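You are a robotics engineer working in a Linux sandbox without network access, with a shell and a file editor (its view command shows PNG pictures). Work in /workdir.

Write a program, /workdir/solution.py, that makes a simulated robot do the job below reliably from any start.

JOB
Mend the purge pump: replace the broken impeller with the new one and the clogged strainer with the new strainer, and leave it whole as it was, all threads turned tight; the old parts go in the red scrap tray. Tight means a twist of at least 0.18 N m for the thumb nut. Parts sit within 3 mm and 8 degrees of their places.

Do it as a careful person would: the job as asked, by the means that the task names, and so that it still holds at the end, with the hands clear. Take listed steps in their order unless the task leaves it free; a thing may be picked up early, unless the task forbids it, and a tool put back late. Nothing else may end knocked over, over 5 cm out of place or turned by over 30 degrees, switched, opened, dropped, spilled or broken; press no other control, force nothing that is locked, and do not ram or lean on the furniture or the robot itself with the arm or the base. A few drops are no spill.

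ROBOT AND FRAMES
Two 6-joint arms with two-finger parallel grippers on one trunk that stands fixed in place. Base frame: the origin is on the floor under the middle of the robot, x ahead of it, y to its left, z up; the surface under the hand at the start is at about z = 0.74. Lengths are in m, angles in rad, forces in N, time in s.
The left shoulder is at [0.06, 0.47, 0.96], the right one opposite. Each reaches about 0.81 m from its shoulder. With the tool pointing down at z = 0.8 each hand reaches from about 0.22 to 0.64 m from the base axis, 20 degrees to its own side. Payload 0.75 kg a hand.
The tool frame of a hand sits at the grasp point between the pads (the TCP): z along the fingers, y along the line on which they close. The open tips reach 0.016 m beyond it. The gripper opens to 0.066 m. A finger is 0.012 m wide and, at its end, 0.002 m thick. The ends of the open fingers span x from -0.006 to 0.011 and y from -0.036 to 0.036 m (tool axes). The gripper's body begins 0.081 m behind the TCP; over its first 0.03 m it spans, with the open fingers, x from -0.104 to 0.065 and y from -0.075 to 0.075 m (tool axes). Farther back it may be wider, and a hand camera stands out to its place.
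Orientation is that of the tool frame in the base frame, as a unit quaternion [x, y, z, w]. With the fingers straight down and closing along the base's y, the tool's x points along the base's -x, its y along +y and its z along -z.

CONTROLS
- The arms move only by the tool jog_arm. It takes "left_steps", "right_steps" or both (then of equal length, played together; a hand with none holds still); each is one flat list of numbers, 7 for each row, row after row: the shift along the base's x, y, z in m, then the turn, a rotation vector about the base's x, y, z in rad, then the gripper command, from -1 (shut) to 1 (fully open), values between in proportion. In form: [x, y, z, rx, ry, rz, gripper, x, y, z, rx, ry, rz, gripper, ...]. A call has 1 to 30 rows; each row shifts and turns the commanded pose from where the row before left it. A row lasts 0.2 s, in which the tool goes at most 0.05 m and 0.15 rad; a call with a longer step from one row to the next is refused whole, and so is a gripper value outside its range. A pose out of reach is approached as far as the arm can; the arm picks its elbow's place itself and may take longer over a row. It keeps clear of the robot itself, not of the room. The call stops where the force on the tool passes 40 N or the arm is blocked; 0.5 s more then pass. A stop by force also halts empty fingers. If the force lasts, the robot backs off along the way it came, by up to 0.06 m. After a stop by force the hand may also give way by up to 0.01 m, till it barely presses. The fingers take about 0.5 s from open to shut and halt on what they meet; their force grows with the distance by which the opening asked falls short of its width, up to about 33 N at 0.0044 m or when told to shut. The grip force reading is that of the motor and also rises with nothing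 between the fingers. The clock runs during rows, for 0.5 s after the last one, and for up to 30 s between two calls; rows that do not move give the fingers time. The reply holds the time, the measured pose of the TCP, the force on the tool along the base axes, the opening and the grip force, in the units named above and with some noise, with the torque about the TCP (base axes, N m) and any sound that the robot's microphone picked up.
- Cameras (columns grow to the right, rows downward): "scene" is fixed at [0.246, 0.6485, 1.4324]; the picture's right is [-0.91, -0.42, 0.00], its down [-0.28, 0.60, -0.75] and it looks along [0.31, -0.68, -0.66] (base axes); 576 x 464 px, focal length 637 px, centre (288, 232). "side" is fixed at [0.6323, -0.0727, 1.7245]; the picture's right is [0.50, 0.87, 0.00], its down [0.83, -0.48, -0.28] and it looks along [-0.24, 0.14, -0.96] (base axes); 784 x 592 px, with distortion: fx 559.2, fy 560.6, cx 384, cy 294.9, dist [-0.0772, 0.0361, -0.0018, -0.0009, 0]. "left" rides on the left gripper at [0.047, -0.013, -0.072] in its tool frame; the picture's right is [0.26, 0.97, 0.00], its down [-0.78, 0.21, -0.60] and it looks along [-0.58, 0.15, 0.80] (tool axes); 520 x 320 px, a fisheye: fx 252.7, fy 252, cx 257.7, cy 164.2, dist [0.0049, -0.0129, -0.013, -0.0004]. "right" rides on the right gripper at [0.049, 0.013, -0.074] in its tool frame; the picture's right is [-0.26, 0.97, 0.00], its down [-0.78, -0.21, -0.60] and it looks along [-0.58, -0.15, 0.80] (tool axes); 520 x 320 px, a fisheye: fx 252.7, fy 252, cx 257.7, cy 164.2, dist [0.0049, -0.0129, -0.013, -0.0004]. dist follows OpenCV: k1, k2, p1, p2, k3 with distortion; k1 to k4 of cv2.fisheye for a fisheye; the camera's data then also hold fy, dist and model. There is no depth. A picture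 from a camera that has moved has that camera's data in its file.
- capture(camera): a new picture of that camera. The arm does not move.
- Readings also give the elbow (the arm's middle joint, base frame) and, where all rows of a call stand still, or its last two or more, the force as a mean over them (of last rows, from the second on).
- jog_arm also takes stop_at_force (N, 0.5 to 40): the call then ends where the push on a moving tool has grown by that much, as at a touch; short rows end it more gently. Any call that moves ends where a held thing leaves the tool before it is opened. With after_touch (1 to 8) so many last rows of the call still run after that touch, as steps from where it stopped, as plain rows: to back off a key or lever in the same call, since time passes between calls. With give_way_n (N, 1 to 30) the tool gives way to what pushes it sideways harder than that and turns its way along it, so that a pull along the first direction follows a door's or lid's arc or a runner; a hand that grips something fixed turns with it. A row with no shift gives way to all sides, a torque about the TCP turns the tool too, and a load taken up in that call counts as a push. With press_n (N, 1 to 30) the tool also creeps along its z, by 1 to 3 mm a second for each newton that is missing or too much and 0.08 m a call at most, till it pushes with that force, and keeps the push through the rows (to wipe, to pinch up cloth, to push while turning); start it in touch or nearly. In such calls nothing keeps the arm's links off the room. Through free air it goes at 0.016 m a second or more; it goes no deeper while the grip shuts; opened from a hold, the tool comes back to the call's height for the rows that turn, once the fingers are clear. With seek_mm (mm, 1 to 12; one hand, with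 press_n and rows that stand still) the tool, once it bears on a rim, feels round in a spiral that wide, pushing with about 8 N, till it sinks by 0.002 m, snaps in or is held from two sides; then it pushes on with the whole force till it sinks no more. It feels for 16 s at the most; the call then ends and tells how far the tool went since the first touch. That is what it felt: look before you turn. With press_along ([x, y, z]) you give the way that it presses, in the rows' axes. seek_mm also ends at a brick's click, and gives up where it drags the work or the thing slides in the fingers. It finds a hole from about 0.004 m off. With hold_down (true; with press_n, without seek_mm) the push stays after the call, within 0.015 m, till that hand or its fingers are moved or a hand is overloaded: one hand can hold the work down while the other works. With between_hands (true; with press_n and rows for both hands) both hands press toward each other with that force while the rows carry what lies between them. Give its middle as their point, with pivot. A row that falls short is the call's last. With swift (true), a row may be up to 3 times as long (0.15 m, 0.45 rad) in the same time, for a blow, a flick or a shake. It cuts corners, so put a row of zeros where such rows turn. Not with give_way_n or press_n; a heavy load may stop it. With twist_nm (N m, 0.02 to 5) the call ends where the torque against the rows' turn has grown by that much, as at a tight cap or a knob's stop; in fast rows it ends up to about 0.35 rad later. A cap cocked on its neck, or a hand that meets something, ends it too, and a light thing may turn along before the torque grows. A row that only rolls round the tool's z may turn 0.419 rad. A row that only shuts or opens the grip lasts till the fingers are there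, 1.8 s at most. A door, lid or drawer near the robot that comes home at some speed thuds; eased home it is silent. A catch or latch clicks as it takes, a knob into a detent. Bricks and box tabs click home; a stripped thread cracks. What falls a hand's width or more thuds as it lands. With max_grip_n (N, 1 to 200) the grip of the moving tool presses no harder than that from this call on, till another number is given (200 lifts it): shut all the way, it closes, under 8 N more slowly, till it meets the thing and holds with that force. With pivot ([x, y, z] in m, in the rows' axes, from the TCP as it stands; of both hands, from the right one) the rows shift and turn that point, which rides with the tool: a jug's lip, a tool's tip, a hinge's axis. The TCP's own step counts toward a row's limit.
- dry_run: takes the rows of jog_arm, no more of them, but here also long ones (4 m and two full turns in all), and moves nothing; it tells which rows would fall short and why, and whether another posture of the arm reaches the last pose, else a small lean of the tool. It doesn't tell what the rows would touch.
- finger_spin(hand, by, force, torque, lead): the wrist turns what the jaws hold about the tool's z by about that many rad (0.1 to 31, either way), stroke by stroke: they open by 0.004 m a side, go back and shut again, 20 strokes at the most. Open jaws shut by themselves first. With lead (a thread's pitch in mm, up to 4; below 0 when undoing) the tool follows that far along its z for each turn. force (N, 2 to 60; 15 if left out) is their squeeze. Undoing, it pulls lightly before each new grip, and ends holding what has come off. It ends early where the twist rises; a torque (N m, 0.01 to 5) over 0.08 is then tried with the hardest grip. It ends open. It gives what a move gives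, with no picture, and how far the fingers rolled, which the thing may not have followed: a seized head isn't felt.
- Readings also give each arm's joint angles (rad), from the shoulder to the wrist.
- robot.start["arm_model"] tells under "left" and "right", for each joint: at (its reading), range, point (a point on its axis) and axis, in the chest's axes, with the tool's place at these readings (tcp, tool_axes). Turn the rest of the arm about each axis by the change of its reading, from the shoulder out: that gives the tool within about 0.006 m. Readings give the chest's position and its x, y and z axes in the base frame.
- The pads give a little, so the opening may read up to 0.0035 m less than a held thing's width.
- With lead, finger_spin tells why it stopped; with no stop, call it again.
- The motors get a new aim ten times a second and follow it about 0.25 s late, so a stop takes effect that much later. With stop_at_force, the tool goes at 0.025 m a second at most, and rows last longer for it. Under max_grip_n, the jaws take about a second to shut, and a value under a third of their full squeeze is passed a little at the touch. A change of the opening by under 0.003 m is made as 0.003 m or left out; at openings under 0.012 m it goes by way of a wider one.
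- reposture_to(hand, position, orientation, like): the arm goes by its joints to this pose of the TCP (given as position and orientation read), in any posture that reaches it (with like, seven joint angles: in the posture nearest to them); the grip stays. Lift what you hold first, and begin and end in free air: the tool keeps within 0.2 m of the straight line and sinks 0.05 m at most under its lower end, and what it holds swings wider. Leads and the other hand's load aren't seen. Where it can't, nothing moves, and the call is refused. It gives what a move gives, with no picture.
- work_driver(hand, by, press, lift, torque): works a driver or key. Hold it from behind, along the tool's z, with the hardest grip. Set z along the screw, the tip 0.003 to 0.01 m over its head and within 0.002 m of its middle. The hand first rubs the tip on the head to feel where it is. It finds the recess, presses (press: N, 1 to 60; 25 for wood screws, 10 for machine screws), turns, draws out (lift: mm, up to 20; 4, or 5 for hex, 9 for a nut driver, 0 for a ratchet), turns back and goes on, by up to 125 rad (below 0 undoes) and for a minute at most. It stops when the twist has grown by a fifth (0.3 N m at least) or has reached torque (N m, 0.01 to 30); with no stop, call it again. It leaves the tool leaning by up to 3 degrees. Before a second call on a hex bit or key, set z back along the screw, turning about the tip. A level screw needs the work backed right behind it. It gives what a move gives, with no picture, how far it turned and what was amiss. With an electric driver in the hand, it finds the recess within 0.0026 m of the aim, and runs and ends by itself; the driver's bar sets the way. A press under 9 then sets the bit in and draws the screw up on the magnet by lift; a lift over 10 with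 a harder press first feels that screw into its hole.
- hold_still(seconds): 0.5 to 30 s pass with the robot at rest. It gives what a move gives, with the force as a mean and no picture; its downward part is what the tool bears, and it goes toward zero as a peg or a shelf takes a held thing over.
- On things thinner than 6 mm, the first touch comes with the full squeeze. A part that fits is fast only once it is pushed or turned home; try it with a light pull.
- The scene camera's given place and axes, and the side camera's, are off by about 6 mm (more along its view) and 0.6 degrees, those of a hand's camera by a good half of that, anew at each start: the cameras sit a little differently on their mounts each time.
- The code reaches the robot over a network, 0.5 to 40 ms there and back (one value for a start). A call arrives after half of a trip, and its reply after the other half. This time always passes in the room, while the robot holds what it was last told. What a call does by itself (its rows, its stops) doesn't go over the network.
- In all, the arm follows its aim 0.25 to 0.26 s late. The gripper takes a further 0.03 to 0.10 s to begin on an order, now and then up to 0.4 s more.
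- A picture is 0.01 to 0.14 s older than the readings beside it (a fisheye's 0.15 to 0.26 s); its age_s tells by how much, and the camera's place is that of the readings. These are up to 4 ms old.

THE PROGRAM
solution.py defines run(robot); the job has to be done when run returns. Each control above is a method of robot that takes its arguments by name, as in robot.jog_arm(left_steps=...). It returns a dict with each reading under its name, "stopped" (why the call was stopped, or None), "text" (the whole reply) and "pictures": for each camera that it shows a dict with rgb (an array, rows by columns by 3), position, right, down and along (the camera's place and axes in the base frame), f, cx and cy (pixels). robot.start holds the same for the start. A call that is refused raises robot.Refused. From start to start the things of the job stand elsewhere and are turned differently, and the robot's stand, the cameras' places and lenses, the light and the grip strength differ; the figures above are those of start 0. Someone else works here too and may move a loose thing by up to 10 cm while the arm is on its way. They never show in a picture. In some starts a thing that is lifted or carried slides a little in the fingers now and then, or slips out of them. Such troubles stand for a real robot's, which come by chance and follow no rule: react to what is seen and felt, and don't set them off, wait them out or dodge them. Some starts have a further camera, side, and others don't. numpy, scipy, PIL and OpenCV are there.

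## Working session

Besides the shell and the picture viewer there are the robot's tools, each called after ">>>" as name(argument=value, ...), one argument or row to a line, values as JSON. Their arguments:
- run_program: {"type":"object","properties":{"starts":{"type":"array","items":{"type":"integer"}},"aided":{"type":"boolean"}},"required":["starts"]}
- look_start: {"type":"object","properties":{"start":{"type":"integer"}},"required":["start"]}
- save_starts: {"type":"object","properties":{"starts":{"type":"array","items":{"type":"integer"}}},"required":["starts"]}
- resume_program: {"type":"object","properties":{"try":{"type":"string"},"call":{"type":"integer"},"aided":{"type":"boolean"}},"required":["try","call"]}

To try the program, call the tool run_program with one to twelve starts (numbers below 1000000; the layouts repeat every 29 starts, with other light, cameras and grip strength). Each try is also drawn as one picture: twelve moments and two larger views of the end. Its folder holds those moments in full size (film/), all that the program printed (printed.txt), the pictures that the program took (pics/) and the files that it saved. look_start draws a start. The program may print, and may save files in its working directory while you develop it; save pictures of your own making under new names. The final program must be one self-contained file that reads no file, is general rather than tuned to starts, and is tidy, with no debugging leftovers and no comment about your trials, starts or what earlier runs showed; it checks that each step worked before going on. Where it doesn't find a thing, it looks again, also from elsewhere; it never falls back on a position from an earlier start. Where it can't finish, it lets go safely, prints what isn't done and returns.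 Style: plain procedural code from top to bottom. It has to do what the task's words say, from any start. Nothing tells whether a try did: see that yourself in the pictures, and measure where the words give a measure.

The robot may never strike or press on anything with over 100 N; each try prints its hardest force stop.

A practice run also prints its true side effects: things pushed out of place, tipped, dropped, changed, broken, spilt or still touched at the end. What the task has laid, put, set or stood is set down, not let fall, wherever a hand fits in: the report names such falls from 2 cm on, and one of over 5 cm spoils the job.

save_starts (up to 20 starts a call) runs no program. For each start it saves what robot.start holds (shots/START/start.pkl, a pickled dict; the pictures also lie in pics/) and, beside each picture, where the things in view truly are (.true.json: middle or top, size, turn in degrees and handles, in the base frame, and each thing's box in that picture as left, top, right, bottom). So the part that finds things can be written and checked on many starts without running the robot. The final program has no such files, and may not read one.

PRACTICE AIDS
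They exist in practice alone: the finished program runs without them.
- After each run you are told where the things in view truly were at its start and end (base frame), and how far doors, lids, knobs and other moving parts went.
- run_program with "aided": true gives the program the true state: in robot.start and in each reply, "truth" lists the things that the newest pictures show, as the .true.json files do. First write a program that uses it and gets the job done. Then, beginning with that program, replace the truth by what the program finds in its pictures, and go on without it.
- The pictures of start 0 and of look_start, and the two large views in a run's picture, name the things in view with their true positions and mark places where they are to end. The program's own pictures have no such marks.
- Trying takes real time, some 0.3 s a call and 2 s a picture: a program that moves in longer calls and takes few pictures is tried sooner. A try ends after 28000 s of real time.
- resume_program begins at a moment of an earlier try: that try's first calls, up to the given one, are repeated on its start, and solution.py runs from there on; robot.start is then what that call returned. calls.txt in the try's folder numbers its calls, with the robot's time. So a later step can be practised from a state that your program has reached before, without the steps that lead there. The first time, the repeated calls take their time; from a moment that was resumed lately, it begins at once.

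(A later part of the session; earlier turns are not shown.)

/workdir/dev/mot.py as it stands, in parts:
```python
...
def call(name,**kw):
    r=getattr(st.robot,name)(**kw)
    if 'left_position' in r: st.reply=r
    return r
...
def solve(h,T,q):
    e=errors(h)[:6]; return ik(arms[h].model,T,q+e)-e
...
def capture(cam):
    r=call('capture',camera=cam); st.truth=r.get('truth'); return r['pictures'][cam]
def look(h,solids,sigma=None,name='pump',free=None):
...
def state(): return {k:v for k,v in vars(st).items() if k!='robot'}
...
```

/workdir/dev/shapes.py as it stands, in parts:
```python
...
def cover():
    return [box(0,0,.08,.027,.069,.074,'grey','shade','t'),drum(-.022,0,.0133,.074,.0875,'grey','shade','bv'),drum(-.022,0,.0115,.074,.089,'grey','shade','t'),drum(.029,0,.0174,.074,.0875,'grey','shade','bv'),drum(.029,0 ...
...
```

```bash
mkdir -p /workdir/src; cd /workdir/src; cat > a_head.py <<'E'
"""Mend the purge pump: open it, swap the impeller and the strainer, and close it tight.

The arms are soft and their readings are some millimetres off, so every grasp and fit is
measured with the hand's own camera, by laying the outline of the thing over the picture.
Poses are 4 x 4 matrices. A thing's frame stands at its foot, with z up.
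"""
from types import SimpleNamespace

import cv2
import numpy as np
from numpy.linalg import inv, norm
from scipy.optimize import least_squares
from scipy.spatial.transform import Rotation

HANDS = ("left", "right")
SIDE = {"left": 1, "right": -1}
JOINTS = [0, 1, 3, 4, 5, 6]     # the readings of the six joints that move
DOWN = np.diag([-1.0, 1.0, -1.0])
OPEN = 0.066                    # widest opening of a gripper
TIP = 0.016                     # from the TCP to the fingertips
WRIST = 0.2                     # from the wrist to the TCP
EASY_REACH = 0.545              # shoulder to wrist, seen from above, for steady work
FULL_REACH = 0.59               # shoulder to wrist at the most
BOARD = 0.749                   # height of the board that the things stand on
CARRY = BOARD + 0.135           # height of the fingertips on the way
STUD = 0.066                    # from the middle of the pump to each stud
PITCH = 0.001
THREAD = 0.006                  # how far a nut rises till it is free

job = SimpleNamespace()         # the robot, its last reply and what is known of the things
arms = {}


class Trouble(Exception):
    """A step did not work."""


# ---------------------------------------------------------------- poses

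def rot(vector):
    angle = norm(vector)
    if angle < 1e-12:
        return np.eye(3)
    x, y, z = np.asarray(vector) / angle
    cross = np.array([[0, -z, y], [z, 0, -x], [-y, x, 0]])
    return np.eye(3) + np.sin(angle) * cross + (1 - np.cos(angle)) * cross @ cross


def pose(axes, place):
    frame = np.eye(4)
    frame[:3, :3], frame[:3, 3] = axes, place
    return frame


def level(x, y, z, yaw=0.0):
    return pose(rot([0, 0, yaw]), [x, y, z])


def nudge(change):
    return pose(rot(change[3:]), change[:3])


def raised(frame, height):
    return level(0, 0, height) @ frame


def apply(frame, points):
    return np.asarray(points, float) @ frame[:3, :3].T + frame[:3, 3]


def gap(goal, frame):
    """The shift and the turn that take the frame to the goal."""
    turn = Rotation.from_matrix(goal[:3, :3] @ frame[:3, :3].T).as_rotvec()
    return np.r_[goal[:3, 3] - frame[:3, 3], turn]


def square(axes):
    return Rotation.from_matrix(axes).as_matrix()


def wrap(angle, period=2 * np.pi):
    return (angle + period / 2) % period - period / 2


def yaw_of(frame):
    return np.arctan2(-frame[0, 1], frame[1, 1])


def tilt_of(frame):
    return np.arccos(np.clip(frame[2, 2], -1, 1))


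def tips_at(place, yaw, lean=0.0, inset=0.0):
    """The tool with its fingertips at a place; it leans back from the way that yaw points."""
    return pose(rot([0, 0, yaw]) @ rot([0, -lean, 0]) @ DOWN, place) @ level(-inset, 0, -TIP)


# ---------------------------------------------------------------- the arms' geometry

def arm_model(start, hand):
    given, chest = start["arm_model"][hand], np.array(start["chest position"])
    tcp = pose(square(np.array(given["tool_axes"]).T), given["tcp"] + chest)
    point, axis = np.array(given["point"])[JOINTS] + chest, np.array(given["axis"])[JOINTS]
    axis /= norm(axis, axis=1)[:, None]
    sign = np.r_[np.ones(5), -np.sign(axis[5] @ tcp[:3, 2])]    # a positive roll unscrews
    point[5], axis[5] = tcp[:3, 3], -tcp[:3, 2]
    return SimpleNamespace(tcp=tcp, point=point, axis=axis, sign=sign,
                           at=np.array(given["at"])[JOINTS] * sign)


def forward(hand, angles):
    """The tool's pose and the Jacobian at these joint angles."""
    model, frame, points, axes = arms[hand].model, np.eye(4), [], []
    for point, axis, angle in zip(model.point, model.axis, angles - model.at):
        points.append(apply(frame, point))
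        axes.append(frame[:3, :3] @ axis)
        turn = rot(axis * angle)
        frame = frame @ pose(turn, point - turn @ point)
    frame = frame @ model.tcp
    return frame, np.vstack([np.cross(axes, frame[:3, 3] - points).T, np.transpose(axes)])


def inverse(hand, goal, angles):
    for _ in range(40):
        frame, jacobian = forward(hand, angles)
        miss = gap(goal, frame)
        if np.abs(miss).max() < 1e-7:
            break
        change = np.linalg.solve(jacobian.T @ jacobian + 1e-7 * np.eye(6), jacobian.T @ miss)
        angles = angles + change * min(1, 0.3 / np.abs(change).max())
    return angles


def joints(hand):
    return np.array(job.reply[hand + "_joint angles"])[JOINTS] * arms[hand].model.sign


def width(hand):
    return job.reply[hand + "_width"]


def errors(hand):
    """What is known of the errors of the six joint readings and of the camera's mount."""
    return job.state[12 * HANDS.index(hand):][:12]


def true_forward(hand, angles):
    return forward(hand, angles + errors(hand)[:6])


def tool(hand):
    return true_forward(hand, joints(hand))[0]


def mount(hand):
    return nudge(errors(hand)[6:]) @ arms[hand].mount


def pump():
    return level(job.state[24], job.state[25], BOARD, job.state[26])


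def learn(slopes, miss, noise):
    """A Kalman step on the errors of both arms and the place of the pump."""
    gain = job.doubt @ slopes.T @ inv(slopes @ job.doubt @ slopes.T + np.diag(np.square(noise)))
    job.state = job.state + gain @ miss
    job.doubt = job.doubt - gain @ slopes @ job.doubt


def shoulder(hand):
    return arms[hand].model.point[1]


def reach(hand, place):
    return norm(np.asarray(place)[..., :2] - shoulder(hand)[:2], axis=-1)


def outward(hand, place):
    return np.arctan2(place[1] - shoulder(hand)[1], place[0] - shoulder(hand)[0])


def lean_for(hand, place, yaw):
    """The least lean of the tool that keeps the wrist within easy reach."""
    for lean in np.arange(0, 0.7, 0.02):
        wrist = apply(tips_at(place, yaw, lean), [0, 0, -WRIST])
        if reach(hand, wrist) < EASY_REACH + 0.14 * max(0, lean - 0.45):
            break
    return lean


def within_reach(hand, goal):
    """The goal, drawn level towards the shoulder as far as the arm's length asks."""
    wrist = apply(goal, [0, 0, -WRIST]) - shoulder(hand)
    excess = max(0, 1 - np.sqrt(FULL_REACH ** 2 - wrist[2] ** 2) / norm(wrist[:2]))
    return level(*(-excess * wrist[:2]), 0) @ goal


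# ---------------------------------------------------------------- moving

def send(hand, aims, **options):
    """Jog through joint aims; a plain number among them is a new opening of the fingers."""
    arm, rows = arms[hand], []
    for aim in aims:
        if np.isscalar(aim):
            arm.opening, aim = aim, arm.aim
        start = forward(hand, arm.aim)[0]
        if np.array_equal(aim[:5], arm.aim[:5]):
            change = np.r_[0, 0, 0, start[:3, 2] * (arm.aim[5] - aim[5])]
            count = int(norm(change) / 0.415) + 1
        else:
            change = gap(forward(hand, aim)[0], start)
            count = int(max(norm(change[:3]) / 0.049, norm(change[3:]) / 0.149)) + 1
        rows += [[*(change / count), 2 * arm.opening / OPEN - 1]] * count
        arm.aim = aim
    for first in range(0, len(rows), 30):
        steps = {hand + "_steps": np.ravel(rows[first:first + 30]).tolist()}
        job.reply = job.robot.jog_arm(**steps, **options)
        if job.reply["stopped"]:
            arm.aim = joints(hand)
            if not options:
                raise Trouble(f"the {hand} arm stopped: {job.reply['stopped']}")
            break


def aim_for(hand, angles, way=0):
    """The aim that holds these angles against the sag, or drives them one way against friction."""
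    frame, jacobian = forward(hand, angles)
    tool_lever = np.cross(jacobian[3:].T, frame[:3, 2])[:, 2]
    arm_lever = jacobian[2] - WRIST * tool_lever
    sag = arm_lever * [0, 0.0414, 0.0204, 0, 0, 0] + tool_lever * [0, 0, 0, 0.005, 0.005, 0]
    play = np.array([0.0021, 0.0024 - 0.0243 * arm_lever[1], 0.0056, 0.0021, 0.0024, 0.0014])
    return angles + sag + way * play


def follow(hand, path, press=False):
    """Drive the joints along a path; then ease off, unless the hand is to keep pressing."""
    way, aims = np.zeros(6), []
    for before, angles in zip([joints(hand)] + path, path):
        way = np.where(np.abs(angles - before) > 3e-4, np.sign(angles - before), way)
        aims.append(aim_for(hand, angles, way))
    send(hand, aims + aims[-1:] + ([] if press else [aim_for(hand, path[-1])]))


def move(hand, *goals, speed=0.15, opening=None):
    """Take the tool through these poses on straight lines."""
    if opening is not None:
        arms[hand].opening = opening
    offset, start, path = errors(hand)[:6], tool(hand), [joints(hand)]
    for goal in goals:
        goal = within_reach(hand, goal)
        change, first = gap(goal, start), len(path)
        count = int(max(norm(change[:3]) / (0.2 * speed), norm(change[3:]) / 0.12)) + 1
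        for share in np.arange(1, count + 1) / count:
            frame = pose(rot(change[3:] * share) @ start[:3, :3], start[:3, 3] + change[:3] * share)
            path.append(inverse(hand, within_reach(hand, frame), path[-1] + offset) - offset)
        rolls = np.linspace(path[first - 1][5], wrap(path[-1][5]), count + 1)[1:]
        for angles, roll in zip(path[first:], rolls):
            angles[5] = roll
        start = goal
    follow(hand, path[1:])


def tip_state(hand, angles):
    """Pose and Jacobian of the point between the fingertips."""
    frame, jacobian = true_forward(hand, angles)
    jacobian[:3] += np.cross(jacobian[3:].T, TIP * frame[:3, 2]).T
    return frame @ level(0, 0, TIP), jacobian


def creep(hand, goal, press=False, speed=0.02):
    """A short way by shoulder and wrist alone; friction keeps the other joints still."""
    angles, path = joints(hand), []
    start, end = apply(tool(hand), [0, 0, TIP]), apply(goal, [0, 0, TIP])
    for place in np.linspace(start, end, int(norm(end - start) / (0.2 * speed)) + 2)[1:]:
        angles = angles.copy()
        for _ in range(2):
            frame, jacobian = tip_state(hand, angles)
            angles[[1, 3, 4]] += np.linalg.solve(jacobian[:3, [1, 3, 4]], place - frame[:3, 3])
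        path.append(angles)
    follow(hand, path, press)


def settle(hand, goal, across=0.001, height=0.002, tilt=0.03, yaw=0.03, tries=5):
    """Correct the tool's pose till the fingertips are that near to where the goal has them."""
    extra = np.zeros(6)
    for attempt in range(tries):
        angles = joints(hand)
        frame, jacobian = tip_state(hand, angles)
        miss = gap(goal @ level(0, 0, TIP), frame)
        if norm(miss[3:5]) > tilt and attempt < tries - 2:
            rows, used = range(6), range(6)
        elif abs(miss[2]) > height:
            rows, used = [0, 1, 2, 5], [1, 3, 4, 5]
        elif norm(miss[:2]) > across or abs(miss[5]) > yaw:
            rows, used = [0, 1, 5], [3, 4, 5]
        else:
            return
        change = np.zeros(6)
        change[used] = np.linalg.solve(jacobian[np.ix_(rows, used)], miss[rows])
        change[np.abs(change) < 0.0015] = 0
        follow(hand, [angles + change + extra * ((change + extra) * change > 0)])
        extra += 0.35 * (angles + change - joints(hand)) * (change != 0)


def relax(hand):
    send(hand, [aim_for(hand, joints(hand))])


def rolled(hand, roll):
    return np.r_[arms[hand].aim[:5], roll]


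def overhead(frame):
    return raised(frame, max(0, CARRY - apply(frame, [0, 0, TIP])[2]))


def travel(hand, goal, opening=None):
    """Up, over everything on the board, and down to the goal."""
    if overhead(tool(hand))[2, 3] > tool(hand)[2, 3] + 0.01:
        move(hand, overhead(tool(hand)), speed=0.1)
    move(hand, overhead(goal), overhead(goal), goal, opening=opening)


def park(hand):
    travel(hand, tips_at([0.28, 0.42 * SIDE[hand], 0.98], 0))


E
cat > b_vision.py <<'E'
# ---------------------------------------------------------------- cameras

def pixels(picture, points):
    """Where points, given in the camera's frame, lie in its picture."""
    if picture.get("model") == "fisheye":
        radius = np.hypot(points[..., 0], points[..., 1]) + 1e-12
        angle = np.arctan2(radius, points[..., 2])
        k1, k2, k3, k4 = picture["dist"]
        a2 = np.minimum(angle * angle, 1.7)
        scale = angle * (1 + a2 * (k1 + a2 * (k2 + a2 * (k3 + a2 * k4)))) / radius
        x, y = points[..., 0] * scale, points[..., 1] * scale
    else:
        depth = np.maximum(points[..., 2], 1e-3)
        x, y = points[..., 0] / depth, points[..., 1] / depth
        k1, k2, p1, p2, k3 = picture.get("dist", np.zeros(5))
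        r2 = np.minimum(x * x + y * y, 1.2)
        scale = 1 + r2 * (k1 + r2 * (k2 + r2 * k3))
        x, y = (x * scale + 2 * p1 * x * y + p2 * (r2 + 2 * x * x),
                y * scale + p1 * (r2 + 2 * y * y) + 2 * p2 * x * y)
    return np.stack([picture["cx"] + picture["f"] * x,
                     picture["cy"] + picture.get("fy", picture["f"]) * y], -1)


def sample(image, spots):
    spots = spots.astype(np.float32)
    return cv2.remap(image, spots[..., 0], spots[..., 1], cv2.INTER_LINEAR,
                     borderMode=cv2.BORDER_REPLICATE)


def view_of(picture):
    """A picture with its camera's pose, its brightness and warmth, and the pixels that count."""
    soft = cv2.GaussianBlur(picture["rgb"].astype(np.float32), (0, 0), 0.7)
    clear = np.zeros(soft.shape[:2], np.uint8)
    clear[2:-2, 2:-2] = 1
    if picture.get("model") == "fisheye":
        rows, columns = np.indices(clear.shape)
        clear[np.hypot(columns - picture["cx"], rows - picture["cy"]) > 1.037 * picture["f"]] = 0
    axes = square(np.transpose([picture["right"], picture["down"], picture["along"]]))
    return SimpleNamespace(picture=picture, pose=pose(axes, picture["position"]), clear=clear,
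                           rgb=soft, tones=np.dstack([soft.mean(2), soft[..., 0] - soft[..., 2]]))


def without(view, frame, hulls):
    """The view, less what these convex hulls cover of it."""
    covered = np.zeros_like(view.clear)
    for hull in hulls:
        points = apply(inv(view.pose) @ frame, hull)
        if points[:, 2].min() > 0:
            corners = np.round(pixels(view.picture, points)).astype(np.int32)
            cv2.fillConvexPoly(covered, cv2.convexHull(corners), 1)
    covered = cv2.dilate(covered, np.ones((7, 7), np.uint8))
    return SimpleNamespace(**{**vars(view), "clear": view.clear * (1 - covered)})


def snap(camera):
    view = view_of(job.robot.capture(camera=camera)["pictures"][camera])
    if camera in HANDS:
        view.pose = tool(camera) @ mount(camera)
        view = without(view, view.pose @ inv(arms[camera].mount), finger_hulls(width(camera)))
    return view


# ---------------------------------------------------------------- shapes

# The ranges of brightness and of warmth; where two do not overlap, their edge has a known sign.
PAINT = {
    "any": (0, 255, -2, 2), "dark": (0, 39, -2, 2), "well": (0, 49, -2, 2),
    "wood": (90, 255, 0.25, 0.7), "plate": (10, 85, -0.12, 0.1), "steel": (0, 255, -0.1, 0.3),
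    "blue": (10, 110, -0.7, -0.13), "deck": (50, 170, -0.7, -0.13), "flank": (10, 49, -0.7, -0.13),
    "grey": (75, 220, -0.25, 0.03), "shade": (30, 74, -0.2, 0.2),
    "brass": (40, 255, 0.1, 2), "knurl": (20, 200, 0.4, 2), "red": (20, 89, 0.8, 2),
    "white": (171, 255, -0.1, 0.2), "ivory": (40, 170, -0.1, 0.6),
    "brown": (40, 89, 0.1, 2), "grime": (20, 89, 0.1, 2),
}


def box(x, y, half_x, half_y, low, high, top, side, lines="tbv"):
    """An upright solid. The lines that show are those at its top, its bottom, or vertical."""
    return SimpleNamespace(round=False, middle=np.array([x, y]), half=np.array([half_x, half_y]),
                           low=low, high=high, top=top, side=side, lines=lines)


def drum(x, radius, low, high, top, side, lines="tbv"):
    solid = box(x, 0, radius, radius, low, high, top, side, lines)
    solid.round = True
    return solid


def hole(x, radius, height, paint="dark"):
    return drum(x, radius, height - 0.002, height + 1e-5, paint, paint, "t")


def shifted(solids, x, z):
    return [SimpleNamespace(**{**vars(solid), "middle": solid.middle + [x, 0],
                               "low": solid.low + z, "high": solid.high + z}) for solid in solids]


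def impeller_shape(top, side):
    return [drum(0, 0.021, 0, 0.002, top, side, "t"), drum(0, 0.0069, 0, 0.026, top, side, "t"),
            hole(0, 0.0025, 0.026)]


def strainer_shape(top, side):
    return [drum(0, 0.012, 0, 0.028, top, side)]


NUT = [drum(0, 0.013, 0.0077, 0.0185, "brass", "knurl"), hole(0, 0.0028, 0.0185)]
# The cover's frame stands under the large dome, by which it is held.
COVER = [box(-0.029, 0, 0.08, 0.027, 0, 0.008, "grey", "shade", "t"),
         drum(-0.051, 0.0133, 0.008, 0.0215, "grey", "shade", "bv"),
         drum(-0.051, 0.0115, 0.008, 0.023, "grey", "shade", "t"),
         drum(0, 0.0174, 0.008, 0.0215, "grey", "shade", "bv"),
         drum(0, 0.0156, 0.008, 0.023, "grey", "shade", "t")]
TRAY = [box(0, 0, 0.065, 0.055, 0, 0.025, "red", "red", "tb")]
PUMP_BASE = [box(0, 0, 0.0914, 0.0544, 0.0042, 0.0072, "plate", "plate", "tb"),
             drum(-0.022, 0.024, 0, 0.0455, "any", "any", ""),
             drum(0.028, 0.016, 0, 0.0455, "blue", "blue", ""),
             box(-0.022, 0.04, 0.006, 0.014, 0.05, 0.063, "any", "any", ""),
             box(0.022, 0.04, 0.006, 0.014, 0.05, 0.063, "any", "any", ""),
             drum(-STUD, 0.0026, 0.066, 0.088, "steel", "steel", ""),
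             drum(STUD, 0.0026, 0.066, 0.088, "steel", "steel", "")]
PUMP_SHUT = [box(0, 0, 0.0795, 0.0284, 0.0455, 0.069, "blue", "blue", "bv")]
PUMP_OPEN = [box(0, 0, 0.0795, 0.0286, 0.046, 0.066, "deck", "flank"),
             hole(-0.0215, 0.0225, 0.066, "well"), hole(0.029, 0.013, 0.066, "well")]


def pump_shape():
    """The pump with the parts that are on it now."""
    solids = PUMP_BASE + (PUMP_SHUT if job.cover.where == "pump" else PUMP_OPEN)
    for part in job.parts:
        if part.where == "pump":
            solids = solids + shifted(part.shape, part.seat[0], part.seat[2] + part.rise)
    return solids


def hulls_of(solids):
    """Convex pieces, short enough to stay convex in a fisheye's picture."""
    hulls, angles = [], np.linspace(0, 2 * np.pi, 24, endpoint=False)
    for solid in solids:
        rings = [np.c_[np.cos(angles), np.sin(angles)]] if solid.round else [
            [(x + dx, y) for dx in (0, 0.25) for y in (-1, 0, 1)] for x in np.arange(-1, 1, 0.25)]
        hulls += [[(*spot, z) for spot in solid.middle + solid.half * ring
                   for z in (solid.low, solid.high)] for ring in rings]
    return hulls


def finger_hulls(opening):
    blade = [(0.008, 0, 0.016), (0.008, 0.002, 0.016), (-0.0014, 0, 0.016), (-0.026, 0.0066, -0.052),
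             (0.018, 0.023, -0.033), (0.018, 0.005, -0.033), (0.01, 0.007, -0.066),
             (-0.02, 0.007, -0.066)]
    knuckle = [(0.0175 + 0.0085 * np.cos(angle), y, -0.044 + 0.0085 * np.sin(angle))
               for angle in np.linspace(-1, 2, 8) for y in (0.0055, 0.0265)]
    knuckle += [(0.022, 0.007, -0.07), (0.022, 0.03, -0.07), (-0.02, 0.007, -0.066)]
    return [(np.array(hull) + [0, opening / 2, 0]) * [1, side, 1]
            for side in (-1, 1) for hull in (blade, knuckle)]


def finger_edges(hand, opening):
    points, ways, signs = [], [], []
    for side in (-1, 1):
        lines = [((0.0086, 0.0023, 0.0154), (0.0149, 0.0152, -0.0145), 20, -1)]
        if side == SIDE[hand] or opening > 0.045:
            lines += [((-0.0016, 0.0001, 0.0142), (-0.0226, 0.006, -0.0452), 24, 1),
                      ((0.006, 0, 0.016), (0.001, 0, 0.016), 5, 1)]
        for start, end, count, dark in lines:
            line = (np.linspace(start, end, count) + [0, opening / 2, 0]) * [1, side, 1]
            points += list(line)
            ways += [(line[1] - line[0]) / norm(line[1] - line[0])] * count
            signs += [[dark * side, 0]] * count
    return np.array(points), np.array(ways), np.array(signs)


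def distance(solids, frame, points):
    """How far each point is from the nearest of the solids."""
    points, nearest = apply(inv(frame), points), np.inf
    for solid in solids:
        offset = np.abs(points[..., :2] - solid.middle)
        across = (np.maximum(norm(offset, axis=-1) - solid.half[0], 0) if solid.round
                  else norm(np.maximum(offset - solid.half, 0), axis=-1))
        nearest = np.minimum(nearest, np.hypot(across, np.maximum(points[..., 2] - solid.high, 0)))
    return nearest


def cast(solids, eye, points, ground, shrink=0.0):
    """Where the rays from the eye through the points first meet a solid, and the paint there."""
    rays = points - eye
    rays[np.abs(rays) < 1e-9] = 1e-9
    flat = rays[:, :2]
    nearest = np.full(len(points), np.inf)
    paint = np.tile(np.array(PAINT[ground], float), (len(points), 1))
    for solid in solids:
        start, half = eye[:2] - solid.middle, solid.half - shrink
        lids = np.sort((np.array([solid.low, solid.high - shrink]) - eye[2]) / rays[:, 2:], 1)
        if solid.round:
            length = (flat ** 2).sum(1)
            middle = -(flat @ start) / length
            chord = middle ** 2 - (start @ start - half[0] ** 2) / length
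            chord = np.sign(chord) * np.sqrt(np.abs(chord))
            near, far = middle - chord, middle + chord
        else:
            walls = np.sort([(-half - start) / flat, (half - start) / flat], 0)
            near, far = walls[0].max(1), walls[1].min(1)
        enter = np.maximum(near, lids[:, 0])
        hit = (enter > 0) & (enter < np.minimum(far, lids[:, 1])) & (enter < nearest)
        nearest[hit] = enter[hit]
        paint[hit] = np.where((near > lids[:, 0])[hit, None], PAINT[solid.side], PAINT[solid.top])
    return nearest, paint


def wire(solids, eye):
    """Points along the solids' lines, and the way that each line runs there."""
    points, ways, straight = [], [], []
    for solid in solids:
        heights = [z for z, key in ((solid.high, "t"), (solid.low, "b")) if key in solid.lines]
        if solid.round:
            radius, towards = solid.half[0], eye[:2] - solid.middle
            angles = np.linspace(0, 2 * np.pi, min(60, int(3200 * radius) + 6), endpoint=False)
            ring = np.c_[np.cos(angles), np.sin(angles), 0 * angles]
            for z in heights:
                points.append([*solid.middle, z] + radius * ring)
                ways.append(np.cross([0, 0, 1], ring))
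            spread = np.arccos(min(1, radius / norm(towards)))
            angles = np.arctan2(towards[1], towards[0]) + np.array([-spread, spread])
            posts = solid.middle + radius * np.c_[np.cos(angles), np.sin(angles)]
        else:
            posts = solid.middle + solid.half * [(-1, -1), (1, -1), (1, 1), (-1, 1)]
            straight += [((*posts[k - 1], z), (*posts[k], z)) for z in heights for k in range(4)]
        if "v" in solid.lines:
            straight += [((*post, solid.low), (*post, solid.high)) for post in posts]
    for start, end in np.array(straight):
        count = int(np.clip(norm(end - start) / 0.0025, 2, 60))
        points.append(start + (end - start) * (np.arange(count)[:, None] + 0.5) / count)
        ways.append(np.tile((end - start) / norm(end - start), (count, 1)))
    return np.vstack(points), np.vstack(ways)


def outline(solids, ground="wood"):
    """A function that gives the edges which an eye sees: their points, ways and signs."""
    def edges(eye):
        points, ways = wire(solids, eye)
        across, far = np.cross(points - eye, ways), norm(points - eye, axis=1)
        size = norm(across, axis=1) + 1e-12
        across *= (0.0005 * far / size)[:, None]
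        one = cast(solids, eye, points - across, ground)[1]
        other = cast(solids, eye, points + across, ground)[1]
        signs = 1.0 * (other[:, ::2] > one[:, 1::2]) - (one[:, ::2] > other[:, 1::2])
        seen = cast(solids, eye, points, ground, 1e-4)[0] > 0.999
        seen &= (size > 0.25 * far) & (one != other).any(1)
        return points[seen], ways[seen], signs[seen]
    return edges


# ---------------------------------------------------------------- fitting outlines to pictures
# A thing's pose in the camera is sought as outer @ nudge(change) @ inner,
# where doubt tells how large each of the six parts of the change may be.

def trace(view, frame, points, ways):
    """The edge points in the picture, their normals, and which of them are in sight."""
    spots = pixels(view.picture, apply(frame, points))
    along = pixels(view.picture, apply(frame, points + 1e-4 * ways)) - spots
    along /= norm(along, axis=1)[:, None] + 1e-12
    column, row = np.clip(np.round(spots).astype(int), 0, np.array(view.clear.shape[::-1]) - 1).T
    return spots, np.c_[-along[:, 1], along[:, 0]], view.clear[row, column] > 0


def crossings(view, spots, normals, signs, span):
    """The three strongest edges across each spot: how far off they are, and how sure."""
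    offsets = np.arange(-span - 1, span + 1.01, 0.5)
    lines = spots[:, None] + offsets[:, None] * normals[:, None]
    along = normals[:, None, ::-1] * [1, -1]
    tones = sum(sample(view.tones, lines + k * along) for k in (-1.5, 0, 1.5)) / 3
    slope = tones[:, 2:] - tones[:, :-2]
    mean = cv2.blur(tones, (17, 1), borderType=cv2.BORDER_REPLICATE)[:, 1:-1] + [30, 0]
    slope[..., 1] -= slope[..., 0] * mean[..., 1] / mean[..., 0]
    slope = slope / mean[..., :1]
    slope = np.where(signs[:, None] != 0, slope * signs[:, None], 0.8 * np.abs(slope))
    strength = np.maximum(slope.sum(-1), 0)
    before, here, after = strength[:, :-2], strength[:, 1:-1], strength[:, 2:]
    peaks = np.where((here > before) & (here >= after), here, 0)
    places = offsets[2:-2] + 0.25 * (before - after) / np.minimum(before - 2 * here + after, -1e-9)
    best = np.argsort(-peaks, axis=1)[:, :3]
    peaks = np.take_along_axis(peaks, best, 1)
    trust = peaks ** 2 / (peaks ** 2 + 0.025 ** 2) * np.sqrt(peaks / (peaks[:, :1] + 1e-9))
    return np.take_along_axis(places, best, 1), trust


def refine(view, edges, outer, inner, doubt, change, spans=(6, 3, 2.5)):
    """Draw the outline onto the nearest edges. The score is the share of it that lies on one."""
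    for span in spans:
        frame = outer @ nudge(change) @ inner
        points, ways, signs = edges(inv(frame)[:3, 3])
        spots, normals, seen = trace(view, frame, points, ways)
        if seen.sum() < 12:
            return SimpleNamespace(change=change, score=0.0, weight=np.zeros(0))
        points, spots, normals = points[seen], spots[seen], normals[seen]
        places, trust = crossings(view, spots, normals, signs[seen], span)

        def moved(change):
            now = pixels(view.picture, apply(outer @ nudge(change) @ inner, points))
            return ((now - spots) * normals).sum(1)

        slopes = np.array([moved(change + 1e-5 * unit) / 1e-5 for unit in np.eye(6)]).T * doubt
        for blur in np.geomspace(0.6 * span, max(0.8, 0.2 * span), 6):
            misses = places - moved(change)[:, None]
            weights = trust / (1 + (misses / blur) ** 2) ** 2
            best = np.arange(len(points)), weights.argmax(1)
            pull = slopes.T * weights[best] / (2 * blur) ** 2
            change = change + doubt * np.linalg.solve(pull @ slopes + np.eye(6),
                                                      pull @ misses[best] - change / doubt)
    return SimpleNamespace(change=change, score=weights[best].mean(), weight=weights[best],
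                           points=points, normals=normals,
                           hits=spots + normals * places[best][:, None])


def guesses(view, edges, outer, inner, doubt, knee=0.06):
    """The four likeliest changes, out of many that are tried on an ever sharper picture."""
    random = np.random.default_rng(0)
    points, ways, signs = edges(inv(outer @ inner)[:3, 3])
    normals, seen = trace(view, outer @ inner, points, ways)[1:]
    some = np.argsort(random.random(len(points)) - 0.3 * seen)[:140]
    points, normals, signs = apply(inner, points[some]), np.float32(normals[some]), signs[some]
    light = view.tones[..., 0] + 30
    tones = cv2.GaussianBlur(np.dstack([np.log(light), view.tones[..., 1] / light]), (0, 0), 0.8)
    slopes = np.dstack(np.gradient(tones, axis=(1, 0))) * view.clear[..., None]
    changes = np.vstack([np.zeros(6), random.normal(size=(6000, 6)) * doubt])
    for blur, spread in ((4, 0.2), (2.5, 0.09), (1.5, 0)):
        field = cv2.GaussianBlur(slopes, (0, 0), blur) * (2.5 * blur) * view.clear[..., None]
        turns = outer[:3, :3] @ Rotation.from_rotvec(changes[:, 3:]).as_matrix()
        placed = points @ turns.transpose(0, 2, 1) + apply(outer, changes[:, :3])[:, None]
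        spots = pixels(view.picture, np.float32(placed))
        slope = sample(field, spots)
        slope = slope[..., :2] * normals[:, :1] + slope[..., 2:] * normals[:, 1:]
        power = np.maximum(np.where(signs != 0, slope * signs, 0.5 * np.abs(slope)).sum(-1), 0) ** 2
        scores = (power / (power + knee ** 2)).mean(1) - 0.002 * ((changes / doubt) ** 2).sum(1)
        best = []
        for index in np.argsort(-scores)[:600]:
            if not best or np.abs(spots[best] - spots[index]).mean((1, 2)).min() > 0.8 * blur:
                best.append(index)
            if len(best) == 20:
                break
        scatter = random.normal(size=(100, len(best), 6)) * doubt * spread
        scatter[0] = 0
        changes = (changes[best] + scatter).reshape(-1, 6)
    return changes[:4]


def locate(view, solids, guess, doubt, pivot=None, ground="wood"):
    """Where the view shows the solids, near a guessed pose, and the score of the fit."""
    pivot = guess if pivot is None else pivot
    problem = view, outline(solids, ground), inv(view.pose) @ pivot, inv(pivot) @ guess, np.array(doubt)
    fits = [refine(*problem, change) for change in guesses(*problem)]
    best = max(fits, key=lambda fit: fit.score * fit.weight.sum())
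    return pivot @ nudge(best.change) @ inv(pivot) @ guess, best.score


def calibrate(hand):
    """Find the camera's true place on the hand from the fingers in its pictures."""
    doubt = np.array([0.002, 0.002, 0.0045, 0.005, 0.005, 0.005])
    inner, change, fits = inv(arms[hand].mount), None, []
    for opening in (OPEN, 0.02):
        send(hand, [opening])
        view = view_of(job.robot.capture(camera=hand)["pictures"][hand])
        problem = view, lambda eye: finger_edges(hand, width(hand)), np.eye(4), inner
        if change is None:
            change = guesses(*problem, 1.4 * doubt, knee=0.5)[0]
        fits.append(refine(*problem, 4 * doubt, change, (4, 3, 3)))
        change = fits[-1].change
        if fits[-1].score < 0.5:
            raise Trouble(f"the {hand} camera does not show the fingers clearly")

    def misses(change):
        return np.hstack([change / doubt] + [
            ((pixels(view.picture, apply(nudge(change) @ inner, fit.points)) - fit.hits)
             * fit.normals).sum(1) * np.sqrt(fit.weight) / 0.4 for fit in fits])

    arms[hand].mount = inv(nudge(least_squares(misses, change, x_scale=doubt).x) @ inner)


E
cat > c_look.py <<'E'
def see_held(hand, view):
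    """Measure how the held part sits in the fingers; give back the view without it."""
    arm, frame = arms[hand], tool(hand)
    part = arm.held
    if abs(width(hand) - part.width) > 0.005:
        raise Trouble(f"the {part.name} is not held as it should be")
    doubt = [0.0025, 0.0004, 0.0025, 0.02, 0.05, 0.03]
    found, score = locate(view, part.shape, frame @ arm.hold, doubt, frame @ level(0, 0, 0.013), "any")
    if score < 0.3:
        raise Trouble(f"the {part.name} does not show between the fingers")
    arm.hold = inv(frame) @ found
    return without(view, found, hulls_of(part.shape))


def see_pump(hand, doubt=0.004):
    """The pump's pose as the hand sees it now. This also teaches the arm's errors."""
    view, frame = snap(hand), tool(hand)
    if arms[hand].held:
        view = see_held(hand, view)
    found, score = locate(view, pump_shape(), pump(), [doubt] * 3 + [5 * doubt] * 3, frame)
    if score < 0.4:
        raise Trouble("the pump does not show where it was")
    first, slopes = 12 * HANDS.index(hand), np.zeros((6, 27))
    slopes[:, first:first + 6] = true_forward(hand, joints(hand))[1]
    slopes[:, first + 6:first + 12] = np.kron(np.eye(2), frame[:3, :3])
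    slopes[[0, 1, 5], [24, 25, 26]] = -1
    slopes[:3, 26] = np.cross(frame[:3, 3] - pump()[:3, 3], [0, 0, 1])
    pump_may_have_moved(0.0005)
    learn(slopes, gap(pump() @ inv(found) @ frame, frame), [0.0006] * 3 + [0.003] * 3)
    correction = tool(hand) @ mount(hand) @ inv(view.pose)
    if arms[hand].held:
        arms[hand].hold = inv(tool(hand)) @ correction @ frame @ arms[hand].hold
    return correction @ found


def pump_may_have_moved(by=0.003):
    job.doubt[24:, 24:] += np.diag([by, by, 6 * by]) ** 2


E
```

```text
(no output)
```

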